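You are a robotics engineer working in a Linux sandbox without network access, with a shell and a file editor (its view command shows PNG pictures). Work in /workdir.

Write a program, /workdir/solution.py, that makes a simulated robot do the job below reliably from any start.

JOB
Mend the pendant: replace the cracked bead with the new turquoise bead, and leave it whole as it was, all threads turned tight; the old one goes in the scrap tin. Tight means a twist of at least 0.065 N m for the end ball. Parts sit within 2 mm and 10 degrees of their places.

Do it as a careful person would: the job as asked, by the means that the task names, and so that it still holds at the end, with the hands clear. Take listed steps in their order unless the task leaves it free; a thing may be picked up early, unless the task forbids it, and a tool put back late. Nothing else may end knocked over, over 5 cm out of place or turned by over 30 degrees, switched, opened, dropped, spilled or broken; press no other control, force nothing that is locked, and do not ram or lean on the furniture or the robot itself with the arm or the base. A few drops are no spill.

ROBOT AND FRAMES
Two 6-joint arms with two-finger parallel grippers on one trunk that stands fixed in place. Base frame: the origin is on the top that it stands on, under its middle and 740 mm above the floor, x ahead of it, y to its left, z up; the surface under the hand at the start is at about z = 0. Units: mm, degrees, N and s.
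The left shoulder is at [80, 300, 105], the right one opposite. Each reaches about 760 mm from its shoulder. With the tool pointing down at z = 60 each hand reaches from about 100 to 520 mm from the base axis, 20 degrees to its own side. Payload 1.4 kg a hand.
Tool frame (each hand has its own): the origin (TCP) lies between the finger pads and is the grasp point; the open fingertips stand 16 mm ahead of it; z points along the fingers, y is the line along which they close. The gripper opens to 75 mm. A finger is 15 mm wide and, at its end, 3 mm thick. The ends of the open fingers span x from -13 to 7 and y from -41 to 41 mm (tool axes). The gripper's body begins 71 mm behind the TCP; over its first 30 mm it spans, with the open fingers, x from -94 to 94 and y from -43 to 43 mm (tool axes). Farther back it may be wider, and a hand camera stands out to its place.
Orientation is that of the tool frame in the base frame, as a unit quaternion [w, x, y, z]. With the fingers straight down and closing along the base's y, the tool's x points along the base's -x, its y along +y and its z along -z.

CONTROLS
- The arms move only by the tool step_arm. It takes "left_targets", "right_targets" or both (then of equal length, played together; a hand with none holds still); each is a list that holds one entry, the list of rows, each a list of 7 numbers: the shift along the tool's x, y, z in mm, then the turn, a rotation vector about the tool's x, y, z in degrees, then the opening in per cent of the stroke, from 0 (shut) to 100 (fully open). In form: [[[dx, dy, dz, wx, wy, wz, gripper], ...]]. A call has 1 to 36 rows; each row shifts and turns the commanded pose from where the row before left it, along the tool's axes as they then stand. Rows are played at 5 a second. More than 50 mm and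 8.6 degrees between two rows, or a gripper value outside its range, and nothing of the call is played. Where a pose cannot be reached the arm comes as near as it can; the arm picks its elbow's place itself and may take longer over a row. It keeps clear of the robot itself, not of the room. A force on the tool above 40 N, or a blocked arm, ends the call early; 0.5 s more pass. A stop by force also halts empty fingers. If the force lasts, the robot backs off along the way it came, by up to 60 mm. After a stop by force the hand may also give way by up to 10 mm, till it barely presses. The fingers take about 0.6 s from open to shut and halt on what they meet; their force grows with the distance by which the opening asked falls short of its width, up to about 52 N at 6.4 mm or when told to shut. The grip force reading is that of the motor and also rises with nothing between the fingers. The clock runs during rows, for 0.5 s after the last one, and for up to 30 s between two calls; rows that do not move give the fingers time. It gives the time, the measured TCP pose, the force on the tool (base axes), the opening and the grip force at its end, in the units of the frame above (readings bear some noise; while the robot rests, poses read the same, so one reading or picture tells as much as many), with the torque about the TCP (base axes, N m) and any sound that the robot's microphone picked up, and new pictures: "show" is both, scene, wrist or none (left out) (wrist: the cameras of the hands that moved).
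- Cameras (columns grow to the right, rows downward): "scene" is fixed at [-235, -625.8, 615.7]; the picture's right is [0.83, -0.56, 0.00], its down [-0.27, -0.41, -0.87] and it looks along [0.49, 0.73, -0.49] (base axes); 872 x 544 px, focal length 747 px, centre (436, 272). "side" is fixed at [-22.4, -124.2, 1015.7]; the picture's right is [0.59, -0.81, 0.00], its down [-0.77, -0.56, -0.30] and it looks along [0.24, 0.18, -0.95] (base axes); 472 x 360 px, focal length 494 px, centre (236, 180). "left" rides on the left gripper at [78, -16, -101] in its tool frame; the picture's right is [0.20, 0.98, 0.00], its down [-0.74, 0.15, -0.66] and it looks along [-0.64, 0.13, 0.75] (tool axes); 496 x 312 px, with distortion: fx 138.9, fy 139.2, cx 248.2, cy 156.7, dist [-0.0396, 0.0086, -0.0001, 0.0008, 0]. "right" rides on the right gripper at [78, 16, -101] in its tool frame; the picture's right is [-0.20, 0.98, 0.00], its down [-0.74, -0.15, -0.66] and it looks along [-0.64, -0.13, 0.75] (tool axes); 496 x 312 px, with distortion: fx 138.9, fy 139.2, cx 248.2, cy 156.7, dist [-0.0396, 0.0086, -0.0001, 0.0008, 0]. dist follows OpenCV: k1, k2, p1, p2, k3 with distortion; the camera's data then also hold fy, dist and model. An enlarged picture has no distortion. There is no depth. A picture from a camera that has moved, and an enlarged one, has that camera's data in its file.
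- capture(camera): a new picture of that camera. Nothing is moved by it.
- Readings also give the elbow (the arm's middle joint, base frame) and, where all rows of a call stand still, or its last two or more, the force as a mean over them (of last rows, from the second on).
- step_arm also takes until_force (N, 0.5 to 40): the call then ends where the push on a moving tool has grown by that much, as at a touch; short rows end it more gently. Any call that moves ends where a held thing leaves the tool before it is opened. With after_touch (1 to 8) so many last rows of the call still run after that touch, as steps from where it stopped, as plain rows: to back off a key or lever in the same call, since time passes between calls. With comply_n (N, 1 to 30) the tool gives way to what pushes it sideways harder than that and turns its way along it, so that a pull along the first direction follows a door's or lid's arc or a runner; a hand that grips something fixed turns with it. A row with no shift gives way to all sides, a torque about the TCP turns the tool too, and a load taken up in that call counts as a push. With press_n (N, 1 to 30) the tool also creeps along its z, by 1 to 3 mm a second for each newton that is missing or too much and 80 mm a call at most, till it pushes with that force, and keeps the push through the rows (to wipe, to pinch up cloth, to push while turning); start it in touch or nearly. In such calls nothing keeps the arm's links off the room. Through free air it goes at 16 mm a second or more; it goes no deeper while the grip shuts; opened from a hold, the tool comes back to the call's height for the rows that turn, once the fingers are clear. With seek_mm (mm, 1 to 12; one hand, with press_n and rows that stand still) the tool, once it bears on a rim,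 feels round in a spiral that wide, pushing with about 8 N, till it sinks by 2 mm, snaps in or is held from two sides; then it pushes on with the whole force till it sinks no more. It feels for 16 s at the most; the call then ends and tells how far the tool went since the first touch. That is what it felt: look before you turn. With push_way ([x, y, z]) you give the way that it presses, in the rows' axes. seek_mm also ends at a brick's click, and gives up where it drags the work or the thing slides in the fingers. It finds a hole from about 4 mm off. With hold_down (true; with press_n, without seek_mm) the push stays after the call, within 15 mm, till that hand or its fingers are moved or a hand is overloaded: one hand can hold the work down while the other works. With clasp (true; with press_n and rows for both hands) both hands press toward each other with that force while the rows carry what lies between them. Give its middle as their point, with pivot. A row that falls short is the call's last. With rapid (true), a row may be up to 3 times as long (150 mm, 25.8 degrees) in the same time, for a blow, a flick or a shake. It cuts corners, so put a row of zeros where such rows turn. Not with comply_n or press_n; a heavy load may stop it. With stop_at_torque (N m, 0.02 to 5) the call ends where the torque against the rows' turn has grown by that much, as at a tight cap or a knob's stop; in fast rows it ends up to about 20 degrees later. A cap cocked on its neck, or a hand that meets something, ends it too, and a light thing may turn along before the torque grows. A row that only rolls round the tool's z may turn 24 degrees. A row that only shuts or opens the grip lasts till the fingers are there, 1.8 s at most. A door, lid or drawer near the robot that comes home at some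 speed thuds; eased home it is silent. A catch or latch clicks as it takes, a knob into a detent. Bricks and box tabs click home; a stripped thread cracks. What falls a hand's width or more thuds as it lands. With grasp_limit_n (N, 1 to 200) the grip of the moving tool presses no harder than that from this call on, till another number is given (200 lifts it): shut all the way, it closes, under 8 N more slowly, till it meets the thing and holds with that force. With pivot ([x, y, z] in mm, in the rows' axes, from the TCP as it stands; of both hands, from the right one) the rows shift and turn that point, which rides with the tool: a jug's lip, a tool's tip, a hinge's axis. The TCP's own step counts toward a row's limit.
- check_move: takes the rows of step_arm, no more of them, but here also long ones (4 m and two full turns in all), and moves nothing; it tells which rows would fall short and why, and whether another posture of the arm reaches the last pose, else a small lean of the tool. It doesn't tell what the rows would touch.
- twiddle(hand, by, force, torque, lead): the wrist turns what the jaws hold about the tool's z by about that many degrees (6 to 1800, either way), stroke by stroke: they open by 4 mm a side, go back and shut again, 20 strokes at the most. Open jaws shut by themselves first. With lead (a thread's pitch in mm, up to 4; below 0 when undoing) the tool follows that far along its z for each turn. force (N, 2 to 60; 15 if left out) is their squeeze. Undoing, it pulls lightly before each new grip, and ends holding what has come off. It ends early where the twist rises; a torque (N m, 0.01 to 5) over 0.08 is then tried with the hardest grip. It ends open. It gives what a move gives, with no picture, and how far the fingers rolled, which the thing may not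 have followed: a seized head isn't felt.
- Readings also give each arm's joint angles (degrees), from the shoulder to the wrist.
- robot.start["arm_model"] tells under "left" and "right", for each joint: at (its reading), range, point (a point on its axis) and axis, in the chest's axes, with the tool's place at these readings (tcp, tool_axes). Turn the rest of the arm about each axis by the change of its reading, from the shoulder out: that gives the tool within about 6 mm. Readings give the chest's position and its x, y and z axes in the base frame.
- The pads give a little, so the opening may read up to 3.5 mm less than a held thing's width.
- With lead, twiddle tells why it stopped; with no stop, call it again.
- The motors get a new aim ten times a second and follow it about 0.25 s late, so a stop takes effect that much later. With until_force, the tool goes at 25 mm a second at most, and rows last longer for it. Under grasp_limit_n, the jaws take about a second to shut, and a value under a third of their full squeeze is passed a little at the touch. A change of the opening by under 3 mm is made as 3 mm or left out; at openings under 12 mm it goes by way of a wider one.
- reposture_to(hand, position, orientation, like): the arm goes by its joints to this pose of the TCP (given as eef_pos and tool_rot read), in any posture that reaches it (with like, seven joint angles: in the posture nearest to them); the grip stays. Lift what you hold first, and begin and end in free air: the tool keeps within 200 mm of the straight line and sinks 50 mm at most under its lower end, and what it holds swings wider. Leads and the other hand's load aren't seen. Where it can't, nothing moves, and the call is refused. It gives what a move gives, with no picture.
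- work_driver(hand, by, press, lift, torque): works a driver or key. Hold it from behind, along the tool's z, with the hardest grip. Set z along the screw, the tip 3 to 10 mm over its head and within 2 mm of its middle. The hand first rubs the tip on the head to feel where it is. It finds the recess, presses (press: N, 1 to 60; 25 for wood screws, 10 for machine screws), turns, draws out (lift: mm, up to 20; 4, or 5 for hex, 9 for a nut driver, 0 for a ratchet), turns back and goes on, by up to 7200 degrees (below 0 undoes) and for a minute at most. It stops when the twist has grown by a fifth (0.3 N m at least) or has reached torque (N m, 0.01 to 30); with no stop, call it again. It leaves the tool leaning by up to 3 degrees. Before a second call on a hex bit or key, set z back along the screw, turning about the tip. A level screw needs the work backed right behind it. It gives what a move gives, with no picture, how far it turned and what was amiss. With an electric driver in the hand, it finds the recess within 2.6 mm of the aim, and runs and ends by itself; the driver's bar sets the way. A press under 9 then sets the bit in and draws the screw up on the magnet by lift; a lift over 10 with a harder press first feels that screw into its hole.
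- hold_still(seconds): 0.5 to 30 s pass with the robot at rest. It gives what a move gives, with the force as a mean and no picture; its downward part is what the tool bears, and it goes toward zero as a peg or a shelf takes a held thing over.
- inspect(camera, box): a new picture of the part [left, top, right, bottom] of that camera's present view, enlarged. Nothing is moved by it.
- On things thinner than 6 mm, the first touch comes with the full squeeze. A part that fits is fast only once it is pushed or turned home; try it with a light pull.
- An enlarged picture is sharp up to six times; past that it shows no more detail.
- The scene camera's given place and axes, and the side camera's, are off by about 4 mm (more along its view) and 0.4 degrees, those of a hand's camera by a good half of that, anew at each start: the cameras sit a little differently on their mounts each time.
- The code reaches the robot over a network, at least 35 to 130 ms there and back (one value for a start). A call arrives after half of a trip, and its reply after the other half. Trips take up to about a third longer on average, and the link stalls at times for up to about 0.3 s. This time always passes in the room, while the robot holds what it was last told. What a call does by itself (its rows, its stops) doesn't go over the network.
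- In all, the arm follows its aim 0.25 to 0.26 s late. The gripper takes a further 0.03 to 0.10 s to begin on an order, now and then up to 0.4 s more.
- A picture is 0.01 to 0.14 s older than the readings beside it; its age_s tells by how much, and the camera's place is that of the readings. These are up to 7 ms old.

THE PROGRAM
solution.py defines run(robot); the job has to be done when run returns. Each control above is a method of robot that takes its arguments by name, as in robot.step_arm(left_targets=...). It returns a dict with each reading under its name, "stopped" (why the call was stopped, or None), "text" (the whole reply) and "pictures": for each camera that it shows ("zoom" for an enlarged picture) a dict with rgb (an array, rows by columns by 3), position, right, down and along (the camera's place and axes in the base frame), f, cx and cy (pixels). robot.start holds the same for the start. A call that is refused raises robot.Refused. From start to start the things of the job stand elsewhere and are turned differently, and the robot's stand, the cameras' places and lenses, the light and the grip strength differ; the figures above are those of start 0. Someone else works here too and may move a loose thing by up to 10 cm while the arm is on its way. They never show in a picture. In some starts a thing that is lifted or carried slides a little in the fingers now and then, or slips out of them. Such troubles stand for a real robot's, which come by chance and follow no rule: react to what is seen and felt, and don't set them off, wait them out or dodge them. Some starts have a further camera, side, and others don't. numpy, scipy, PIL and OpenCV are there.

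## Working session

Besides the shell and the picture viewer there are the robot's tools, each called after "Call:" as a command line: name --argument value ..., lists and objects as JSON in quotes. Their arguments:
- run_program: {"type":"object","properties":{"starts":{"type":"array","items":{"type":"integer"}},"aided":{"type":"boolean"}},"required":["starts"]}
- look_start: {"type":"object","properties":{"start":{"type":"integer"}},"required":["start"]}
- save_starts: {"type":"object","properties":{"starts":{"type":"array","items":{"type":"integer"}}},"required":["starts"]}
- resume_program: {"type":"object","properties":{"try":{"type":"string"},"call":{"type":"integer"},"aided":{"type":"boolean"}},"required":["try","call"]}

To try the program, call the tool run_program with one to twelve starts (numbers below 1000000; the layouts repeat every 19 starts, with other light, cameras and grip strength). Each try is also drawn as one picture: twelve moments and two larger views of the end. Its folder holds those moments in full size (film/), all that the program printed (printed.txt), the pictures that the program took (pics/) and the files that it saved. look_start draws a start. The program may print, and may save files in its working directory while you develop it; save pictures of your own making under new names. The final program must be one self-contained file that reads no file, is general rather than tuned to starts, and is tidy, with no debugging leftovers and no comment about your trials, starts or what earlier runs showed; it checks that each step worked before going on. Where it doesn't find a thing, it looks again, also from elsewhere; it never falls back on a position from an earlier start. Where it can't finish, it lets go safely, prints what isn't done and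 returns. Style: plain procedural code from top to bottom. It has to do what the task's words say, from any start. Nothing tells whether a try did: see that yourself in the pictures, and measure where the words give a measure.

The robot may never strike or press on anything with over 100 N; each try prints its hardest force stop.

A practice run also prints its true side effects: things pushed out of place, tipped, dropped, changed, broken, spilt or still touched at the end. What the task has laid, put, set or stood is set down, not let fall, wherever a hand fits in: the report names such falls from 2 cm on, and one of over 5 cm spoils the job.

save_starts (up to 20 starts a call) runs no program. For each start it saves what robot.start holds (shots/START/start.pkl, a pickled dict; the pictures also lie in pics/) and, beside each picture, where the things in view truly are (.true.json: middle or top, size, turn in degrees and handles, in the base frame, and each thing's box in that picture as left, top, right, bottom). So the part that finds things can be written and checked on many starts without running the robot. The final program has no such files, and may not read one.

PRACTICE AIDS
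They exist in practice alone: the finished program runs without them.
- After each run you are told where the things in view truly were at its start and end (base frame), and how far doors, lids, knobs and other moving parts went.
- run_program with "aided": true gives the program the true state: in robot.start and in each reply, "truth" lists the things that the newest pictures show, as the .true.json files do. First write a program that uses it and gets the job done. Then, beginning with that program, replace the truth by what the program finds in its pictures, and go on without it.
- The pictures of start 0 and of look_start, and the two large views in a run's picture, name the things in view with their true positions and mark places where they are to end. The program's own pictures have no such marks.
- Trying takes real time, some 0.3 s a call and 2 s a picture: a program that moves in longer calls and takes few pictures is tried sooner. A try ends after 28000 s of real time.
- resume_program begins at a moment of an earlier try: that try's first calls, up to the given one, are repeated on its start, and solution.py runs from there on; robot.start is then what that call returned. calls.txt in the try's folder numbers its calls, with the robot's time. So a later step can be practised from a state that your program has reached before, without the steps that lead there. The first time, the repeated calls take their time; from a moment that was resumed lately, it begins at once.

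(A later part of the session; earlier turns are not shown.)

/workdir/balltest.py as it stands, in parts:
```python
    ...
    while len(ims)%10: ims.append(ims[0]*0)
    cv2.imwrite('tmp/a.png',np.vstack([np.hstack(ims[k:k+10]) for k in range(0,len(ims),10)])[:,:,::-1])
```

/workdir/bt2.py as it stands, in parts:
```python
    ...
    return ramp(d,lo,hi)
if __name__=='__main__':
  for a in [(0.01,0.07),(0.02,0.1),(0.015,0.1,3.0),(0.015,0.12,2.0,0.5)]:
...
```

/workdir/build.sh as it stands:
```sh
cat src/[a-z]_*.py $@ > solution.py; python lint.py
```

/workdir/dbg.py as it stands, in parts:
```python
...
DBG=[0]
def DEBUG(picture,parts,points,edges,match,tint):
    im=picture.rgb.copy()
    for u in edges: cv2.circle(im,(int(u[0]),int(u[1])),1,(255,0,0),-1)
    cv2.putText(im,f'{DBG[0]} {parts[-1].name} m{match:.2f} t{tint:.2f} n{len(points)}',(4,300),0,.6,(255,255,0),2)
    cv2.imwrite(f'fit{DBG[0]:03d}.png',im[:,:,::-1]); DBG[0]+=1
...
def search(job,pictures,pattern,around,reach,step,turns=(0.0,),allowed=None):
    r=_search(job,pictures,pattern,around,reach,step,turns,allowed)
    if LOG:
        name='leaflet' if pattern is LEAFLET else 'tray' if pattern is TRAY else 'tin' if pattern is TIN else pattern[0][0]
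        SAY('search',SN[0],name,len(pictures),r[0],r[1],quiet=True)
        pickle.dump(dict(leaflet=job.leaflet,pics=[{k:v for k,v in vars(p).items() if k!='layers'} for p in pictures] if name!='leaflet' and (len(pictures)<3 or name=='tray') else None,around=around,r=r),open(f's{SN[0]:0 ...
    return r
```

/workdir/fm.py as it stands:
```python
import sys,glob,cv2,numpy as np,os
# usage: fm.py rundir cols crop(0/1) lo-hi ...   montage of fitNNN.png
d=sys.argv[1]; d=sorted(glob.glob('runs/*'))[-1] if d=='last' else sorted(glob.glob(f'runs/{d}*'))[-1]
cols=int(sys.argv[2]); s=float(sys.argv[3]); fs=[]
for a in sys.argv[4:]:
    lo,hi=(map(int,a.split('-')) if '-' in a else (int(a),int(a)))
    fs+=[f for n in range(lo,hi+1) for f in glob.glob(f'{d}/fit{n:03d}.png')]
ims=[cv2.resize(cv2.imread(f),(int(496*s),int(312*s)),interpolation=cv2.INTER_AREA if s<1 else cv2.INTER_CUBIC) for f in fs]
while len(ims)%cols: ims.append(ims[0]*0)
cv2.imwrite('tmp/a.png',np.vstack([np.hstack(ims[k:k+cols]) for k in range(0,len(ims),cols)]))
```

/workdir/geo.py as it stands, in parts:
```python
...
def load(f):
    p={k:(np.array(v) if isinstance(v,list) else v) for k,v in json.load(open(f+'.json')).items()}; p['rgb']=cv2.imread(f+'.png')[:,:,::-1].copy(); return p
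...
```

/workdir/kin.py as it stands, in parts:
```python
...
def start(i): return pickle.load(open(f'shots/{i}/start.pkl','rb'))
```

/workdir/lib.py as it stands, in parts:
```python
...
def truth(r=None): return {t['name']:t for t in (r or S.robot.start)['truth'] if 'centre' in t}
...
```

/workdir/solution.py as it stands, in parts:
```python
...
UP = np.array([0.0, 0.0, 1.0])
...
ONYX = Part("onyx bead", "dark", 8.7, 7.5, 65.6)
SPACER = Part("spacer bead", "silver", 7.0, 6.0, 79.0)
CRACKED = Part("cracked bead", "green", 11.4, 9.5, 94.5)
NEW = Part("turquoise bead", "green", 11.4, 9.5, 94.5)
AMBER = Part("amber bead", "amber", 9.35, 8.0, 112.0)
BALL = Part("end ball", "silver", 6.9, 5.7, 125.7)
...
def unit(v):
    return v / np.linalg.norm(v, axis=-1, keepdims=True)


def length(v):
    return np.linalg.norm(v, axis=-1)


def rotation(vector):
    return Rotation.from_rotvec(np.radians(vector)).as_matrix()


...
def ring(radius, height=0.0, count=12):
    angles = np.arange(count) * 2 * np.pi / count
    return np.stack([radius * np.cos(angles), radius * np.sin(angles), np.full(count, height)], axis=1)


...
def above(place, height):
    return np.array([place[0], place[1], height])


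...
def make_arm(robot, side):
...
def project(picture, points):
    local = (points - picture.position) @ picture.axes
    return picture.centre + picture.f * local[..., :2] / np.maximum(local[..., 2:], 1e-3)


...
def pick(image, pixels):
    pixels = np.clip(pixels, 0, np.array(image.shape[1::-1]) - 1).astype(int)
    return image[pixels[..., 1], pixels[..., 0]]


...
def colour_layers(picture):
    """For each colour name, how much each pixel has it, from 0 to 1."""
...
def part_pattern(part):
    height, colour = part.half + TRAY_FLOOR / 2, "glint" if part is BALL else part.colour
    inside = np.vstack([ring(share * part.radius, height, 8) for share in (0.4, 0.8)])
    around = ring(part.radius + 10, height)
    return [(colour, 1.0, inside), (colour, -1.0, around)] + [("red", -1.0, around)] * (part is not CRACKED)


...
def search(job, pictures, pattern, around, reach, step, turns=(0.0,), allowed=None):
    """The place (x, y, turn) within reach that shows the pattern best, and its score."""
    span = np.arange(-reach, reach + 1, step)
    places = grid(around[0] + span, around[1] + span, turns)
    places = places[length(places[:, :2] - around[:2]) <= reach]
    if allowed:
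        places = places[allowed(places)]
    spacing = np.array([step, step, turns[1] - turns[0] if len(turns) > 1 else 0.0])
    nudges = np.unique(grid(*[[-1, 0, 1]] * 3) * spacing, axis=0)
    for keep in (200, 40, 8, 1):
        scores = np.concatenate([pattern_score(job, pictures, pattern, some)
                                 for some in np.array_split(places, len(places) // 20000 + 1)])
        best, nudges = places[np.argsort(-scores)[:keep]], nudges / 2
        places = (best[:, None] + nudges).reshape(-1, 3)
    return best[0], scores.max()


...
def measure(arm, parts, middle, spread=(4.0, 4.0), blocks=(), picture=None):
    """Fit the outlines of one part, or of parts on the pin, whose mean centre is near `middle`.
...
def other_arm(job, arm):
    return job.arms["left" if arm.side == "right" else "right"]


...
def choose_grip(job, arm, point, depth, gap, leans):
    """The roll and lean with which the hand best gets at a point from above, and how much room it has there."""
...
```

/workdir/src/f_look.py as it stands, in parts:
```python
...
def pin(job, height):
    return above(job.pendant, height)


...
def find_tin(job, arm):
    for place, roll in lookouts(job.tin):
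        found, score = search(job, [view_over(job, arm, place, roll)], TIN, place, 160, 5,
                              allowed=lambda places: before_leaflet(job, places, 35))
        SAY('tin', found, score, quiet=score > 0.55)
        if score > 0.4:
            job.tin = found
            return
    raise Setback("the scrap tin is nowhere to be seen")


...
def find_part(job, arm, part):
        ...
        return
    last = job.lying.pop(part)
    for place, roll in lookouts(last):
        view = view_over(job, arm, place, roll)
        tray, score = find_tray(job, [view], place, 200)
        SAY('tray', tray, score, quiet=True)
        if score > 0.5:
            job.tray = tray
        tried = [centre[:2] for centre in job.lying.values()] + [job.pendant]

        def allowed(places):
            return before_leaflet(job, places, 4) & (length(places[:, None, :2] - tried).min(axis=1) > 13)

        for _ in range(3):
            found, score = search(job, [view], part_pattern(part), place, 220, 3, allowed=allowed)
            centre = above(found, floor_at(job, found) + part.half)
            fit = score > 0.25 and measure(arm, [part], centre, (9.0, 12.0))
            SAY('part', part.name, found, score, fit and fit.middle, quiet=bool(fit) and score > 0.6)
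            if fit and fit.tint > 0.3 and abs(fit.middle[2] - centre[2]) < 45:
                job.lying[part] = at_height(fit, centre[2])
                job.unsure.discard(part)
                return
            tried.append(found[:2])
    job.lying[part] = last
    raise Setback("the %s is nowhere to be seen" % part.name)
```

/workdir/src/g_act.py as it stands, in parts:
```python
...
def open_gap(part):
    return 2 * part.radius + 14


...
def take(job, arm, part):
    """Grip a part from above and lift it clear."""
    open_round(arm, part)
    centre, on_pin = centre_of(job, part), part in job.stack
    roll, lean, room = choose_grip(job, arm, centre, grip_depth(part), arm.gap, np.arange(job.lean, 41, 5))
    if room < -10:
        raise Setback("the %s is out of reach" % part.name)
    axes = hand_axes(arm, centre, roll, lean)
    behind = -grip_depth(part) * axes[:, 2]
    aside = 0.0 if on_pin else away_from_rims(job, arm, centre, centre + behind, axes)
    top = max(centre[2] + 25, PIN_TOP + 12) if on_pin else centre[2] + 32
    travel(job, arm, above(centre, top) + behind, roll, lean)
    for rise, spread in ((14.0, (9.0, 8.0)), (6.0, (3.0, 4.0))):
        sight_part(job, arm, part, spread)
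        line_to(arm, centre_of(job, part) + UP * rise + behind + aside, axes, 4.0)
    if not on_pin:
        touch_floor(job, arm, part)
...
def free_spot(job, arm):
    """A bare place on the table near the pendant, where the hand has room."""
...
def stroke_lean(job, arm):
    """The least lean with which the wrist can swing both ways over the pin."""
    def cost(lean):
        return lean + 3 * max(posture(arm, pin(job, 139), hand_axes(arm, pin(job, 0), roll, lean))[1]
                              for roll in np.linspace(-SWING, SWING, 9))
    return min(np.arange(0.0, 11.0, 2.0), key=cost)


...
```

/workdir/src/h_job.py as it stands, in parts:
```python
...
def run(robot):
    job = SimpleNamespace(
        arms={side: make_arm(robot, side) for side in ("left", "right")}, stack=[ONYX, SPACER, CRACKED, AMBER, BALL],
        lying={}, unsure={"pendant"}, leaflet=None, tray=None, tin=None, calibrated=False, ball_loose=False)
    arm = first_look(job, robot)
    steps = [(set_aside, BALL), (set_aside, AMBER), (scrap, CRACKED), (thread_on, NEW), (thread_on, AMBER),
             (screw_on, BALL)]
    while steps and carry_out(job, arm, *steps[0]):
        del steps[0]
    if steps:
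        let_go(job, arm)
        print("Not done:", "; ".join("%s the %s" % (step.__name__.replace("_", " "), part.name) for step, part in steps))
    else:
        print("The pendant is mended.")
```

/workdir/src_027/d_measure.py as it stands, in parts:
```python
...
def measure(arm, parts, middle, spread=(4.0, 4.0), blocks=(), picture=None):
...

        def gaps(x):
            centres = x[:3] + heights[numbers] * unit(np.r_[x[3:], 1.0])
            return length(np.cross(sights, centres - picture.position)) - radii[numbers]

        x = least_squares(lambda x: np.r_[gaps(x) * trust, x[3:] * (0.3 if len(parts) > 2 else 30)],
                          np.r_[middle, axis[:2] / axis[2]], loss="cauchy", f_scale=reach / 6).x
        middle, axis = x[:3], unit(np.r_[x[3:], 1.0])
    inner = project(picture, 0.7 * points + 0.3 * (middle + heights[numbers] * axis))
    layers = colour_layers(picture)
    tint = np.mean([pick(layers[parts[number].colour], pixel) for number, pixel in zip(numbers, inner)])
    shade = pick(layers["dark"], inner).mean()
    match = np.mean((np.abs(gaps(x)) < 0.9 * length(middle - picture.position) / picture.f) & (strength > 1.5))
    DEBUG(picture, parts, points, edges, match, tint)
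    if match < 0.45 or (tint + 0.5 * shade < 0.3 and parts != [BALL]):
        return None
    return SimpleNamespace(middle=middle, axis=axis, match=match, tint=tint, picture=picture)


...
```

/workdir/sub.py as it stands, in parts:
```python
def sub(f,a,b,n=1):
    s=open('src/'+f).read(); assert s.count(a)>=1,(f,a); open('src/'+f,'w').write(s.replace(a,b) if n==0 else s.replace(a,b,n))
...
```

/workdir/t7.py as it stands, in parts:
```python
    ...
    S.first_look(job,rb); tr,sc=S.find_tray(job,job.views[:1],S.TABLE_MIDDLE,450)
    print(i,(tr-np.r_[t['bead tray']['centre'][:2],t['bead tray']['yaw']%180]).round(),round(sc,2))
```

```bash
cd /workdir && cat > bt4.py <<'E'
import pickle,glob,cv2,numpy as np,solution as S
from solution import *
last={}
def D(picture,parts,points,edges,match,tint): last.update(edges=edges,match=match,tint=tint,points=points)
S.DEBUG=D
rows=[];ims=[]
for f in sorted(glob.glob('runs/031*/ball.pkl')):
    d=pickle.load(open(f,'rb'))
    for o in d['out']:
        p=SimpleNamespace(**o['pic'],layers={}); arm=SimpleNamespace(**o['arm']); last.clear()
        fit=measure(arm,[BALL],o['centre'],(9.0,12.0),picture=p)
        true=o['off']<15
        if not fit:
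            if true: print('missed',f[5:17],o['view'],last.get('match'))
            continue
        sight=unit(fit.middle-p.position); a=unit(np.cross(sight,UP+0.01)); b=np.cross(sight,a)
        disc=np.vstack([ring(r*BALL.radius,0,int(60*r)) for r in (0.15,0.3,0.45,0.6,0.75)])@[a,b,sight]+fit.middle
        G=np.log(cv2.GaussianBlur(p.rgb.mean(axis=2),(0,0),1.0)+10)
        v=pick(G,project(p,disc)); out=pick(G,project(p,ring(1.6*BALL.radius,0,40)@[a,b,sight]+fit.middle))
        gl=pick(colour_layers(p)['glint'],project(p,disc)).mean(); go=pick(colour_layers(p)['glint'],project(p,ring(1.6*BALL.radius,0,40)@[a,b,sight]+fit.middle)).mean()
        rows.append((true,fit.match,fit.tint,fit.middle[2]-5.7,v.std(),np.percentile(v,97)-np.median(v),gl,go,np.median(v)-np.median(out),out.std()))
        u=project(p,fit.middle).astype(int); im=cv2.copyMakeBorder(p.rgb,60,60,60,60,0)[u[1]:u[1]+120,u[0]:u[0]+120].copy()
        if im.shape[:2]==(120,120): cv2.putText(im,'%d %s'%(len(rows)-1,'T'*int(true)),(2,12),0,.45,(255,255,0),1); ims.append(im)
R=np.array(rows); np.set_printoptions(precision=2,suppress=True,linewidth=200)
print('true match tint dz std hi glint glint_out dmed outstd')
for k in np.argsort(-R[:,0],kind='stable'):
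    if R[k,0] or R[k,6]>0.12: print(k,R[k])
print(len(R))
while len(ims)%12: ims.append(ims[0]*0)
cv2.imwrite('tmp/a.png',np.vstack([np.hstack(ims[k:k+12]) for k in range(0,len(ims),12)])[:,:,::-1])
E
python bt4.py
```

```text
true match tint dz std hi glint glint_out dmed outstd
1 [  1.     0.82   0.65 -18.09   0.25   0.3    0.57   0.06   0.29   0.1 ]
5 [  1.     0.79   0.68 -19.84   0.22   0.32   0.62   0.18   0.27   0.11]
10 [  1.     0.88   0.76 -21.49   0.19   0.32   0.45   0.04   0.26   0.06]
15 [  1.     0.94   0.54 -13.38   0.26   0.32   0.44   0.02   0.34   0.05]
25 [  1.     0.92   0.96 -31.44   0.16   0.31   0.48   0.03   0.51   0.05]
30 [ 1.    0.85  0.57 -6.93  0.24  0.32  0.52  0.03  0.2   0.07]
38 [ 1.    0.91  0.59 -7.14  0.17  0.36  0.39  0.01  0.12  0.03]
42 [1.   0.99 0.77 3.41 0.18 0.35 0.36 0.   0.21 0.07]
50 [  1.     0.99   1.   -58.51   0.14   0.29   0.43   0.02   0.87   0.18]
58 [ 1.    0.78  0.43 -7.55  0.5   0.42  0.62  0.01  0.01  0.04]
61 [ 1.    0.83  0.48 -2.91  0.22  0.44  0.4   0.    0.1   0.04]
65 [ 1.    0.82  0.5  -3.48  0.28  0.44  0.49  0.    0.26  0.03]
74 [  1.     0.95   0.64 -19.22   0.26   0.38   0.48   0.01   0.48   0.08]
78 [ 1.    0.99  0.54  2.24  0.18  0.49  0.5   0.01 -0.05  0.04]
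87 [1.   0.99 0.53 3.19 0.18 0.42 0.46 0.   0.02 0.05]
92 [1.   0.98 0.64 2.31 0.18 0.39 0.4  0.   0.03 0.09]
95 [  1.     0.81   0.57 -19.14   0.29   0.46   0.66   0.02   0.42   0.18]
100 [  1.     0.96   0.65 -11.     0.19   0.41   0.36   0.     0.19   0.16]
102 [  1.     0.81   0.68 -11.26   0.23   0.34   0.48   0.02   0.17   0.1 ]
111 [  1.     0.75   0.86 -16.39   0.19   0.38   0.42   0.     0.11   0.05]
116 [ 1.    0.88  0.65 -8.58  0.24  0.4   0.42  0.01  0.21  0.05]
125 [  1.     0.89   0.69 -12.62   0.26   0.39   0.57   0.05   0.5    0.13]
126 [  1.     0.88   0.98 -35.1    0.21   0.41   0.43   0.02   0.27   0.05]
0 [ 0.    0.91  0.02 19.87  0.34  0.39  0.26  0.16 -0.12  0.21]
9 [  0.     0.82   0.   -26.03   0.43   0.18   0.57   0.17  -0.     0.15]
11 [ 0.    0.72  0.03 -7.7   0.15  0.26  0.31  0.28  0.11  0.13]
13 [ 0.    0.6   1.   17.77  0.11  0.41  0.14  0.08 -0.07  0.21]
16 [  0.     0.84   1.   129.46   0.26   0.02   0.14   0.17   0.6    0.48]
20 [ 0.    1.    0.02 10.64  0.35  0.41  0.25  0.13 -0.11  0.14]
21 [  0.     0.72   0.45 -59.84   0.35   0.59   0.95   0.14   0.02   0.15]
26 [ 0.    0.87  0.19 11.89  0.23  0.22  0.48  0.04  0.03  0.08]
27 [ 0.    0.63  0.72  2.63  0.23  0.04  0.15  0.15 -0.    0.28]
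37 [ 0.    0.47  1.   14.03  0.06  0.03  0.25  0.35  0.53  0.39]
43 [ 0.    0.78  0.24 -4.21  0.3   0.37  0.57  0.07 -0.01  0.12]
46 [ 0.    0.57  0.94 19.2   0.26  0.01  0.15  0.11 -0.    0.27]
47 [  0.     0.83   0.2  -26.35   0.23   0.35   0.52   0.21  -0.18   0.16]
48 [ 0.    0.61  0.99  3.57  0.28  0.04  0.14  0.06 -0.02  0.23]
52 [ 0.    0.56  0.58 22.34  0.12  0.18  0.32  0.27  0.14  0.36]
53 [ 0.    0.97  0.05  9.54  0.37  0.35  0.34  0.13 -0.04  0.21]
57 [ 0.    0.81  0.05 16.13  0.1   0.2   0.14  0.17  0.22  0.33]
59 [ 0.    0.85  0.04 31.44  0.42  0.44  0.35  0.23 -0.23  0.38]
62 [ 0.    0.78  0.    9.41  0.36  0.21  0.37  0.14 -0.1   0.13]
63 [0.   0.89 0.76 1.11 0.45 0.11 0.38 0.34 0.66 0.6 ]
64 [ 0.    0.53  0.95  5.5   0.13  0.44  0.2   0.1  -0.02  0.22]
66 [  0.     0.93   0.3  -27.75   0.41   0.66   0.75   0.16   0.03   0.18]
70 [ 0.    0.88  0.02 23.53  0.41  0.37  0.33  0.12 -0.06  0.14]
76 [  0.     0.66   0.   -14.33   0.33   0.34   0.74   0.18  -0.08   0.18]
83 [ 0.    0.9   0.09 20.51  0.46  0.43  0.34  0.1  -0.15  0.22]
86 [  0.     0.57   0.76 -10.58   0.21   0.11   0.19   0.12  -0.01   0.24]
88 [  0.     0.68   1.   128.75   0.18   0.01   0.2    0.24   0.5    0.33]
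89 [ 0.    1.    1.   72.07  0.36  0.88  0.61  0.41 -1.24  0.48]
93 [ 0.    0.58  0.7  14.78  0.29  0.09  0.13  0.08 -0.06  0.24]
104 [ 0.    0.97  0.01 32.33  0.36  0.35  0.3   0.14 -0.18  0.27]
107 [ 0.    0.97  0.05 23.94  0.37  0.41  0.55  0.14 -0.14  0.19]
110 [ 0.    0.63  0.99 11.24  0.14  0.48  0.26  0.12 -0.42  0.25]
114 [ 0.    0.49  1.   20.38  0.12  0.42  0.16  0.08 -0.17  0.22]
117 [  0.     0.86   0.3  -28.1    0.32   0.53   0.7    0.16   0.01   0.17]
118 [ 0.    0.62  0.93 14.01  0.27  0.02  0.16  0.11 -0.02  0.22]
121 [ 0.    0.71  0.9  22.94  0.25  0.02  0.13  0.1  -0.02  0.24]
124 [ 0.    0.97  0.03 25.06  0.36  0.42  0.25  0.19 -0.17  0.3 ]
129 [  0.     0.92   0.2  -16.71   0.25   0.38   0.65   0.2   -0.04   0.15]
130
```

View /workdir/tmp/a.png

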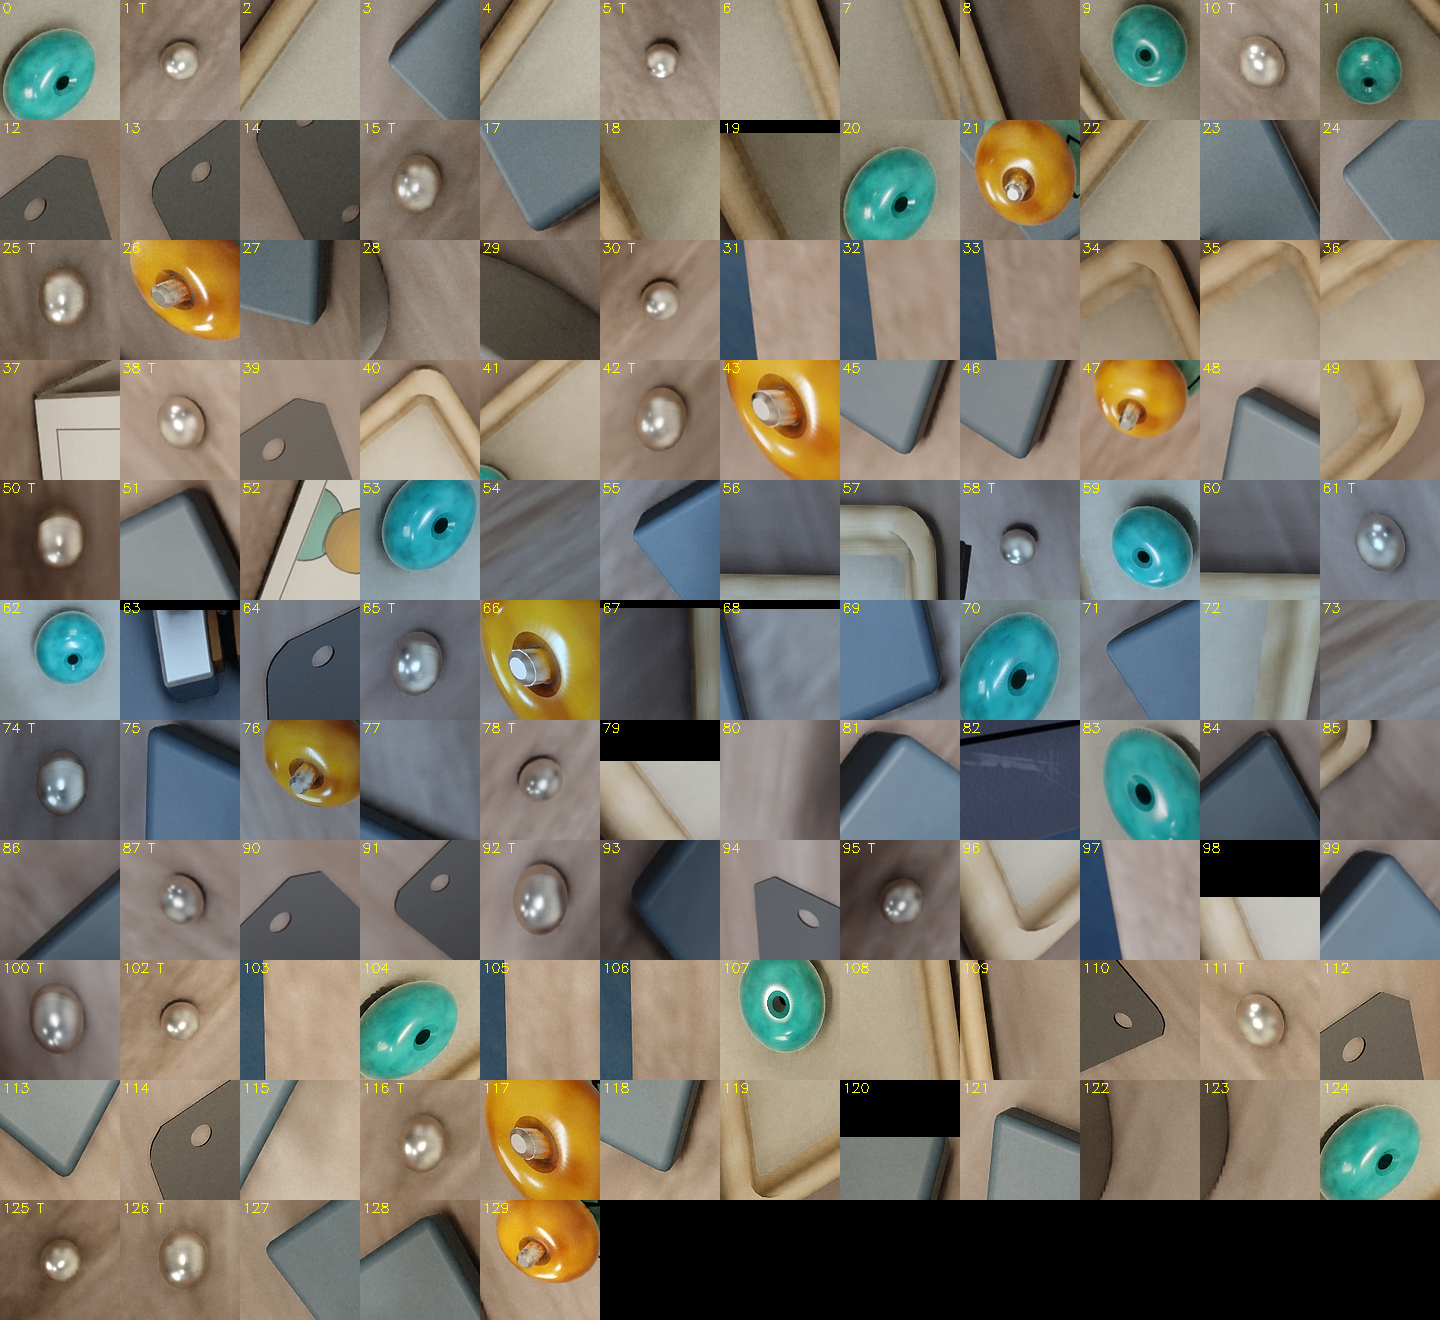

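```bash
cd /workdir && python - <<'E'
from sub import *
sub('d_measure.py','''    inner = project(picture, 0.7 * points + 0.3 * (middle + heights[numbers] * axis))
    layers = colour_layers(picture)
    tint = np.mean([pick(layers[parts[number].colour], pixel) for number, pixel in zip(numbers, inner)])
    shade = pick(layers["dark"], inner).mean()
    match = np.mean((np.abs(gaps(x)) < 0.9 * length(middle - picture.position) / picture.f) & (strength > 1.5))
    DEBUG(picture, parts, points, edges, match, tint)
    if match < 0.45 or (tint + 0.5 * shade < 0.3 and parts != [BALL]):
        return None
''','''    inside = project(picture, np.linspace(middle + heights[numbers] * axis, points, 11)[2:8])
    layers, light = colour_layers(picture), np.log(pick(image, inside).mean(axis=-1) + 10)
    tint = np.mean([pick(layers[parts[number].colour], pixel) for number, pixel in zip(numbers, inside[-1])])
    shade, shine = pick(layers["dark"], inside[-1]).mean(), np.percentile(light, 97) - np.median(light)
    match = np.mean((np.abs(gaps(x)) < 0.9 * length(middle - picture.position) / picture.f) & (strength > 1.5))
    looks_right = (arm.held is BALL or shine > 0.17) if parts == [BALL] else tint + 0.5 * shade > 0.3
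    DEBUG(picture, parts, points, edges, match, tint, shine)
    if match < 0.45 or not looks_right:
        return None
''')
sub('f_look.py','''        tried = [centre[:2] for centre in job.lying.values()] + [job.pendant]
''','''        view.blocks += [(pin(job, each.seat), each.radius + 6.0) for each in job.stack]
        tried = [centre[:2] for centre in job.lying.values()] + job.refuted + [job.pendant]
''')
sub('f_look.py','''        for _ in range(3):
            found, score = search(job, [view], part_pattern(part), place, 220, 3, allowed=allowed)
''','''        for reach in (130, 130, 220, 220):
            found, score = search(job, [view], part_pattern(part), place, reach, 3, allowed=allowed)
''')
sub('f_look.py',"if fit and fit.tint > 0.3 and abs(fit.middle[2] - centre[2]) < 45:","if fit and fit.tint > 0.35 and fit.match > (0.7 if part is BALL else 0.5) and abs(fit.middle[2]) < 60:")
sub('g_act.py','''    if room < -10:
        raise''','''    if room < -10:
        job.refuted.append(centre[:2])
        job.unsure.add("pendant" if on_pin else part)
        raise''')
sub('h_job.py','''lying={}, unsure={"pendant"}, leaflet''','''lying={}, unsure={"pendant"}, refuted=[], leaflet''')
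s=open('dbg.py').read()
s=s.replace("match,tint):","match,tint,shine=0):\n    if LOG and parts==[BALL]: print('   ballfit',DBG[0],'m%.2f t%.2f s%.2f n%d'%(match,tint,shine,len(points)),'held' if picture.blocks else '',file=LOG)").replace("t{tint:.2f} n","t{tint:.2f} s{shine:.2f} n")
open('dbg.py','w').write(s)
E
sh build.sh dbg.py
cat > bt5.py <<'E'
import pickle,glob,cv2,numpy as np,solution as S
from solution import *
last={}
def D(picture,parts,points,edges,match,tint,shine): last.update(match=match,tint=tint,shine=shine)
S.DEBUG=D
n=0
for f in sorted(glob.glob('runs/031*/ball.pkl')):
    d=pickle.load(open(f,'rb'))
    for o in d['out']:
        p=SimpleNamespace(**o['pic'],layers={}); arm=SimpleNamespace(**o['arm']); last.clear()
        fit=measure(arm,[BALL],o['centre'],(9.0,12.0),picture=p)
        ok=bool(fit and fit.tint>.35 and fit.match>.7 and abs(fit.middle[2])<60); n+=ok
        if ok!=(o['off']<15): print(f[5:17],o['view'],o['rank'],ok,{k:round(v,2) for k,v in last.items()},fit and fit.middle)
print(n)
E
python bt5.py
cat > cover.py <<'E'
import sys,numpy as np,solution as S,kin
from solution import *
from multiprocessing import Pool
class Rb:
    def __init__(s,i): s.start=kin.start(i)
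    def check_move(s,**k): return {'text':'in reach'}
S.SAY=lambda *a,**k:None
def mkjob(i):
    T=kin.truth(i); r=Rb(i); P=lambda n:np.array([*T[n]['centre'][:2],T[n]['yaw']],float)
    job=SimpleNamespace(arms={s:make_arm(r,s) for s in('left','right')},lying={},stack=[ONYX,SPACER],calibrated=True,pendant=P('pendant clamp')[:2],tray=P('bead tray'),tin=P('scrap tin'))
    L=P('leaflet'); L[:2]-=(rotation(UP*L[2])@[0,73,0])[:2]; job.leaflet=L
    job.lying[NEW]=np.array(T['turquoise bead']['centre'])
    arm=min(job.arms.values(),key=lambda a:length(a.points[0][:2]-job.pendant)); job.lean=stroke_lean(job,arm); arm.lean=job.lean
    o=other_arm(job,arm); j=np.array([0.0,-15,55,30,90,0]); o.joints=j; o.reply={o.side+'_elbow':above(o.points[0],380)}
    return job,arm,T
def free(job,T,p):
    def inbox(n,m):
        t=T[n]; l=(above(p,0)-above(t['centre'],0))@rotation(UP*t['yaw']); return (np.abs(l[:2])<np.array(t['size'][:2])/2+m).all()
    if any(inbox(n,12) for n in('pendant clamp','bead tray','scrap tin','leaflet')): return False
    return length(p[:2])>75 and all(length(p[:2]-a.points[0][:2])>80 for a in job.arms.values()) and p[0]>0
def one(i):
    job,arm,T=mkjob(i); rng=np.random.default_rng(i); out=[]
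    spots=[]
    for part in (BALL,AMBER):
        s=free_spot(job,arm); job.lying[part]=above(s,part.half); spots.append(s[:2])
    for part in (BALL,AMBER,NEW):
        c0=job.lying[part].copy(); n=0
        while n<12:
            a=rng.uniform(0,6.283); p=above(c0[:2]+rng.uniform(50,100)*np.array([np.cos(a),np.sin(a)]),part.half)
            if not free(job,T,p): continue
            n+=1; job.lying[part]=p
            r=[choose_grip(job,arm,p,10,open_gap(part),l) for l in (np.arange(job.lean,41,5),)]
            out.append((i,[BALL,AMBER,NEW].index(part),*p[:2],length(p[:2]-job.pendant),*r[0]))
        job.lying[part]=c0
    return spots,job.pendant,out
if __name__=='__main__':
    R=Pool(8).map(one,range(19)); A=np.array([o for r in R for o in r[2]])
    for i,r in enumerate(R): print(i,r[1],r[0],[int(((A[:,0]==i)&(A[:,1]==k)&(A[:,7]<2)).sum()) for k in range(3)],[int(((A[:,0]==i)&(A[:,1]==k)&(A[:,6]>12)).sum()) for k in range(3)])
    print((A[:,7]<2).mean(),(A[:,6]>12).mean()); print(A[A[:,7]<2][:30])
E
nproc; time python cover.py
```

```text
031_start21/ 4 1 True {'match': np.float64(0.72), 'tint': np.float64(0.45), 'shine': np.float32(0.54)} [126.47  -1.32 -54.14]
24
2
0 [116.  39.] [array([215.,  45.]), array([215., -15.])] [4, 6, 0] [0, 0, 0]
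1 [261. 102.] [array([185.,  30.]), array([155., 105.])] [6, 3, 4] [0, 0, 4]
2 [144.  61.] [array([245.,  60.]), array([155., 165.])] [5, 4, 2] [2, 1, 2]
3 [173. -44.] [array([260.,  15.]), array([ 110., -120.])] [6, 1, 1] [2, 0, 5]
4 [435. 160.] [array([335., 180.]), array([365., 240.])] [2, 1, 9] [2, 1, 10]
5 [151.  97.] [array([245.,  60.]), array([260., 120.])] [3, 5, 3] [2, 2, 4]
6 [129. -28.] [array([230., -45.]), array([230.,   0.])] [1, 2, 0] [0, 0, 8]
7 [251.  89.] [array([335., 135.]), array([350.,  75.])] [10, 2, 3] [0, 0, 2]
8 [172. -25.] [array([260., -75.]), array([275., -15.])] [4, 3, 2] [1, 0, 5]
9 [109.  38.] [array([215.,  45.]), array([200.,   0.])] [2, 5, 4] [1, 0, 2]
10 [  81. -119.] [array([ 185., -105.]), array([215., -60.])] [2, 3, 1] [1, 0, 1]
11 [214.  25.] [array([305.,  60.]), array([200., -75.])] [3, 4, 4] [1, 2, 1]
12 [260.  36.] [array([350., -15.]), array([185., -30.])] [3, 2, 1] [1, 2, 1]
13 [146.  58.] [array([245.,  75.]), array([215., 135.])] [2, 4, 0] [1, 0, 2]
14 [119. 118.] [array([215.,  75.]), array([230., 135.])] [3, 2, 1] [0, 1, 0]
15 [131.  69.] [array([230., 105.]), array([200., 150.])] [6, 1, 2] [0, 1, 0]
16 [219.  51.] [array([320.,  60.]), array([155., 135.])] [3, 4, 5] [0, 0, 1]
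17 [131.  76.] [array([230.,  90.]), array([290., 105.])] [4, 1, 4] [1, 1, 0]
18 [212.  41.] [array([320.,  60.]), array([305.,   0.])] [3, 5, 3] [0, 2, 0]
0.26169590643274854 0.1111111111111111
[[   0.      0.    173.6    -3.13   71.36    7.5     0.     -3.35]
 [   0.      0.    147.21   -8.69   57.     30.      0.    -10.  ]
 [   0.      0.    207.5   -13.3   105.39    0.      0.     -9.35]
 [   0.      0.    163.21   -0.87   61.79    7.5     0.     -8.63]
 [   0.      1.    150.32  -25.39   72.96  -52.5     0.     -2.06]
 [   0.      1.    277.14  -42.35  180.51    0.      0.     -2.  ]
 [   0.      1.    229.31  -75.29  160.94    0.      0.     -2.  ]
 [   0.      1.    185.38   34.3    69.54 -105.      0.     -3.72]
 [   0.      1.    221.38   37.21  105.4     0.      0.     -3.92]
 [   0.      1.    165.53   18.83   53.48    0.      0.    -10.  ]
 [   1.      0.     87.75   22.77  190.51  -45.      0.     -7.83]
 [   1.      0.    158.05   95.86  103.14    0.      0.     -7.05]
 [   1.      0.    142.06  108.44  119.12  105.      0.     -4.71]
 [   1.      0.    161.16   98.65   99.89  -15.      0.     -7.51]
 [   1.      0.    203.2    90.44   58.95   15.      0.    -10.  ]
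 [   1.      0.     86.39   39.21  185.55  -52.5     0.     -3.2 ]
 [   1.      1.    195.38   41.24   89.43  -60.      0.     -4.95]
 [   1.      1.    207.53   53.46   72.22   37.5     0.     -2.63]
 [   1.      1.    187.82   49.94   89.81   30.      0.     -0.84]
 [   1.      2.    171.6   103.94   89.42   -7.5     0.     -5.48]
 [   1.      2.    197.85  135.57   71.52   90.      0.     -6.6 ]
 [   1.      2.    205.94  121.5    58.41   82.5     0.    -10.  ]
 [   1.      2.    303.33  173.28   82.9     0.      0.     -2.  ]
 [   2.      0.    175.1     9.16   60.45   37.5     0.     -9.43]
 [   2.      0.    191.84   38.08   53.05    7.5     0.    -10.  ]
 [   2.      0.    201.69    4.59   80.69   22.5     0.      1.02]
 [   2.      0.    291.56    5.2   157.76    0.      0.     -2.  ]
 [   2.      0.    280.81   -5.79  152.24    0.      0.     -2.  ]
 [   2.      1.    196.88  195.71  144.71  -37.5     0.     -1.  ]
 [   2.      1.     99.21  114.39   69.69  105.      0.     -5.12]]
real	1m47.079s
user	3m30.102s
sys	0m0.464s
```

```bash
cd /workdir && awk '/## part turq/{f=1} f{print; n++} n>34{exit}' runs/030_start25/moves.txt | grep -v "   feel" | cut -c1-210 | sed 's/  */ /g; s/slack \[[^]]*\]//' ; echo; awk '/## part turq/{f=1} f{print; n++} n>42{exit}' runs/030_start23/moves.txt | grep -v "   feel" | cut -c1-210 | sed 's/  */ /g; s/slack \[[^]]*\]//' | head -24
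```

```text
## part turquoise bead [316.38 136.88 0. ] 0.79 [323.58 146.29 0.95]
441.1 set_fingers<open_round<take<thread_on 2 p [272.15 71.57 174.74] aim-p [ 1.35 1.77 -5.17]  j6 1 F[0.3, -0.3, -0.3] Tz0.0 gap36.3 g0.1 
## check_move every row is in reach
447.8 travel<take<thread_on 28 p [313.51 142.45 46.12] aim-p [1.71 0.12 7.68]  j6 62 F[1.2, 2.1, 0.5] Tz0.0 gap36.3 g0.1 
449.5 line_to<take<thread_on 5 p [307.2 143.97 33.13] aim-p [-1.61 1.49 2.45]  j6 63 F[1.8, 1.7, 0.2] Tz0.02 gap36.3 g0.1 
451.0 line_to<take<thread_on 4 p [301.69 145.7 25.93] aim-p [-0.43 0.97 1.64]  j6 63 F[0.2, 1.7, 0.2] Tz0.0 gap36.3 g0.0 
452.0 feel<touch_floor<take 2 p [301.38 146.09 24.03] aim-p [-0.49 -0.47 -3.08]  j6 63 F[1.4, 0.2, 0.8] Tz-0.03 gap36.3 g0.0 
452.9 feel<touch_floor<take<thread_on 2 p [301.38 146.11 22.97] aim-p [-0.61 -0.72 -3.52]  j6 63 F[1.4, 1.4, -0.4] Tz0.01 gap36.3 g0.0 
453.9 feel<touch_floor<take<thread_on 2 p [300.86 144.88 20.63] aim-p [-0.21 0.27 -2.68]  j6 63 F[-0.8, -0.6, 0.9] Tz-0.01 gap36.3 g0.1 
454.9 feel<touch_floor<take<thread_on 2 p [300.9 144.99 20.68] aim-p [-0.37 -0.08 -4.23]  j6 63 F[-0.5, -0.6, -0.5] Tz-0.02 gap36.3 g0.0 
455.8 feel<touch_floor<take<thread_on 2 p [301.1 145.5 22.62] aim-p [-0.7 -0.83 -7.66]  j6 63 F[-0.2, -1.3, -0.6] Tz0.02 gap36.3 g0.0 
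456.8 feel<touch_floor<take<thread_on 2 p [301.06 145.92 22.94] aim-p [-0.78 -1.5 -9.47]  j6 64 F[-0.7, -1.5, -0.4] Tz0.02 gap36.3 g0.0 
457.8 feel<touch_floor<take<thread_on 2 p [301.29 146.44 22.96] aim-p [ -1.14 -2.28 -10.99]  j6 64 F[-0.6, -0.4, 0.3] Tz0.02 gap36.3 g0.1 
458.7 feel<touch_floor<take<thread_on 2 p [301.08 146.16 22.24] aim-p [ -1.06 -2.25 -11.76]  j6 64 F[-0.8, -1.0, -0.8] Tz0.01 gap36.3 g0.1 
459.7 feel<touch_floor<take<thread_on 2 p [301.17 146.28 22.13] aim-p [ -1.28 -2.63 -13.15]  j6 64 F[-0.7, -1.1, -0.1] Tz-0.02 gap36.3 g0.1 
460.4 relax<touch_floor<take<thread_on 1 p [301.27 147.2 23.52] aim-p [-0.99 -0.64 -2.95]  j6 64 F[0.8, 1.2, -0.9] Tz0.01 gap36.3 g0.1 
## floor 7.5 0.0
461.8 line_to<lift<touch_floor 4 p [300.6 145.84 23.47] aim-p [-0.08 1.2 3.26]  j6 64 F[0.1, -1.4, -0.5] Tz-0.03 gap36.3 g0.1 
463.1 line_to<take<thread_on 3 p [297.51 149.38 34.04] aim-p [-0.56 -2.12 -2.66]  j6 64 F[1.1, 2.3, -0.1] Tz0.03 gap36.3 g0.1 
464.1 settle_at<take<thread_on 1 p [297.95 147.57 29.87] aim-p [ 4.38 -2.99 -7.29]  j6 64 F[0.0, -0.1, -0.8] Tz-0.02 gap36.3 g0.0 
464.9 settle_at<take<thread_on 1 p [299.6 147.23 30.65] aim-p [ 2.27 -1.11 -7. ]  j6 64 F[-0.5, -0.8, 0.1] Tz-0.01 gap36.3 g0.0 
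465.6 settle_at<take<thread_on 1 p [299.82 146.86 27.16] aim-p [ 1.63 -1.62 -5.32]  j6 63 F[-0.7, 0.4, 0.1] Tz-0.03 gap36.3 g0.2 
466.4 relax<settle_at<take<thread_on 1 p [299.61 146.33 27.5 ] aim-p [ 1.26 -1.08 -3.52]  j6 63 F[-0.7, -1.9, -1.3] Tz-0.01 gap36.3 g0.1 
## settled 3 [-0.07 -0.5 1.11] vain [ 2.14 -3.22 -13.49]
## take turquoise bead 60.0 20.0 9.72 [303.1 146.8 17. ]
468.8 set_fingers<close_on<take<thread_on 2 p [299.21 146.7 24.07] aim-p [ 1.67 -1.45 -0.09]  j6 63 F[0.6, 2.6, 1.8] Tz-0.02 gap0.0 g42.2 

## part turquoise bead [581.62 51.38 0. ] 0.77 [590.24 48.98 3.51]
449.6 set_fingers<open_round<take<thread_on 2 p [438.2 117.12 173.78] aim-p [ 2.54 0.93 -5.27]  j6 1 F[-1.6, -0.5, -0.7] Tz-0.01 gap36.7 g0.0 
## check_move every row is in reach
456.8 travel<take<thread_on 20 p [577.3 54.79 59.24] aim-p [-2.01 2.48 1.81]  j6 -6 F[2.8, -0.7, 0.5] Tz0.03 gap36.7 g0.0 
459.3 line_to<take<thread_on 7 p [574.18 56.24 32.8 ] aim-p [ 2.83 -2.02 10.2 ]  j6 -6 F[1.6, -0.9, 0.7] Tz0.01 gap36.7 g0.0 
460.4 line_to<take<thread_on 2 p [575.38 54.86 29.76] aim-p [-0.46 -2.01 5.22]  j6 -6 F[4.3, -0.6, 0.2] Tz-0.02 gap36.7 g0.1 
461.4 feel<touch_floor<take 2 p [573.79 55.34 24.64] aim-p [ 0.42 -1.33 1.33]  j6 -6 F[-2.7, 0.9, -0.9] Tz0.03 gap36.7 g0.0 
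462.4 feel<touch_floor<take<thread_on 2 p [573.79 55.17 24.99] aim-p [ 0.22 -1.07 -0.52]  j6 -6 F[0.5, 0.8, -0.8] Tz0.0 gap36.7 g0.1 
463.4 feel<touch_floor<take<thread_on 2 p [573.74 55.15 25.65] aim-p [ 0.07 -0.96 -2.68]  j6 -6 F[-2.8, 0.8, -0.4] Tz-0.04 gap36.7 g0.2 
464.4 feel<touch_floor<take<thread_on 2 p [573.87 55.09 25.78] aim-p [-0.27 -0.8 -4.3 ]  j6 -6 F[1.0, 0.2, 0.3] Tz-0.01 gap36.7 g0.0 
465.4 feel<touch_floor<take<thread_on 2 p [574.38 54.87 25.15] aim-p [-0.99 -0.49 -5.17]  j6 -6 F[2.2, -0.6, 0.6] Tz0.0 gap36.7 g0.0 
466.5 feel<touch_floor<take<thread_on 2 p [573.4 55.01 23.53] aim-p [-0.22 -0.52 -5.04]  j6 -6 F[1.1, -0.6, -0.5] Tz-0.03 gap36.7 g0.0 
467.5 feel<touch_floor<take<thread_on 2 p [573.49 54.97 23.02] aim-p [-0.51 -0.38 -6.03]  j6 -6 F[0.7, -0.6, 2.2] Tz-0.01 gap36.6 g0.1 
468.5 feel<touch_floor<take<thread_on 2 p [573.21 55.07 23.39] aim-p [-0.46 -0.39 -7.9 ]  j6 -6 F[-1.2, 1.3, 0.1] Tz-0.02 gap36.7 g0.0 
469.6 feel<touch_floor<take<thread_on 2 p [573.98 54.72 23.38] aim-p [-1.45 0.07 -9.38]  j6 -6 F[2.2, -0.3, 3.1] Tz-0.03 gap36.6 g0.0 
470.6 feel<touch_floor<take<thread_on 2 p [573.59 54.81 23.08] aim-p [ -1.29 0.08 -10.57]  j6 -6 F[-3.0, 1.0, 0.7] Tz0.0 gap36.7 g0.1 
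471.4 relax<touch_floor<take<thread_on 1 p [574.39 54.38 23.99] aim-p [-1.36 0. -3.49]  j6 -6 F[2.6, -2.0, 1.9] Tz-0.01 gap36.6 g0.0 
## floor 7.91 6.0
472.8 line_to<lift<touch_floor 4 p [574.02 54.56 23.51] aim-p [-0.3 -0.49 2.05]  j6 -6 F[0.5, -0.1, -0.2] Tz0.01 gap36.6 g0.1 
474.1 line_to<take<thread_on 3 p [570.87 56.21 30. ] aim-p [ 0.55 -0.44 0.85]  j6 -6 F[2.1, -0.7, 0.3] Tz0.02 gap36.7 g0.0 
475.1 settle_at<take<thread_on 1 p [572.69 55.48 25.43] aim-p [ 0.34 -0.63 1.14]  j6 -6 F[2.4, -1.4, 0.8] Tz0.0 gap36.7 g0.0 
475.9 settle_at<take<thread_on 1 p [572.48 55.34 25.25] aim-p [ 0.16 -0.44 -3.8 ]  j6 -6 F[-1.1, 0.5, 0.3] Tz-0.03 gap36.7 g0.1 
476.6 settle_at<take<thread_on 1 p [575.57 53.93 38.28] aim-p [ -2.9 1.05 -16.87]  j6 -6 F[-3.3, 0.9, -0.6] Tz-0.01 gap36.7 g0.1 
477.5 settle_at<take<thread_on 1 p [573.39 54.96 31.36] aim-p [ -1.48 0.43 -12.91]  j6 -6 F[0.7, -0.3, 0.3] Tz0.0 gap36.7 g0.2 
```

```bash
cd /workdir && grep -n "inspect\|capture" runs/030_start25/calls.txt | awk '$2>438 && $2<500' | tr '\n' ' ' | cut -c1-600; echo; ls runs/030_start25/fit*.png | wc -l; python fm.py 030_start25 4 0.7 27-38
```

```text
270:270 439.6 s inspect 271:271 440.0 s inspect 275:275 447.8 s inspect 277:277 449.6 s inspect 290:290 461.9 s inspect 292:292 463.1 s inspect 299:299 469.9 s capture 306:306 482.8 s inspect 308:308 485.0 s inspect 

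73
```

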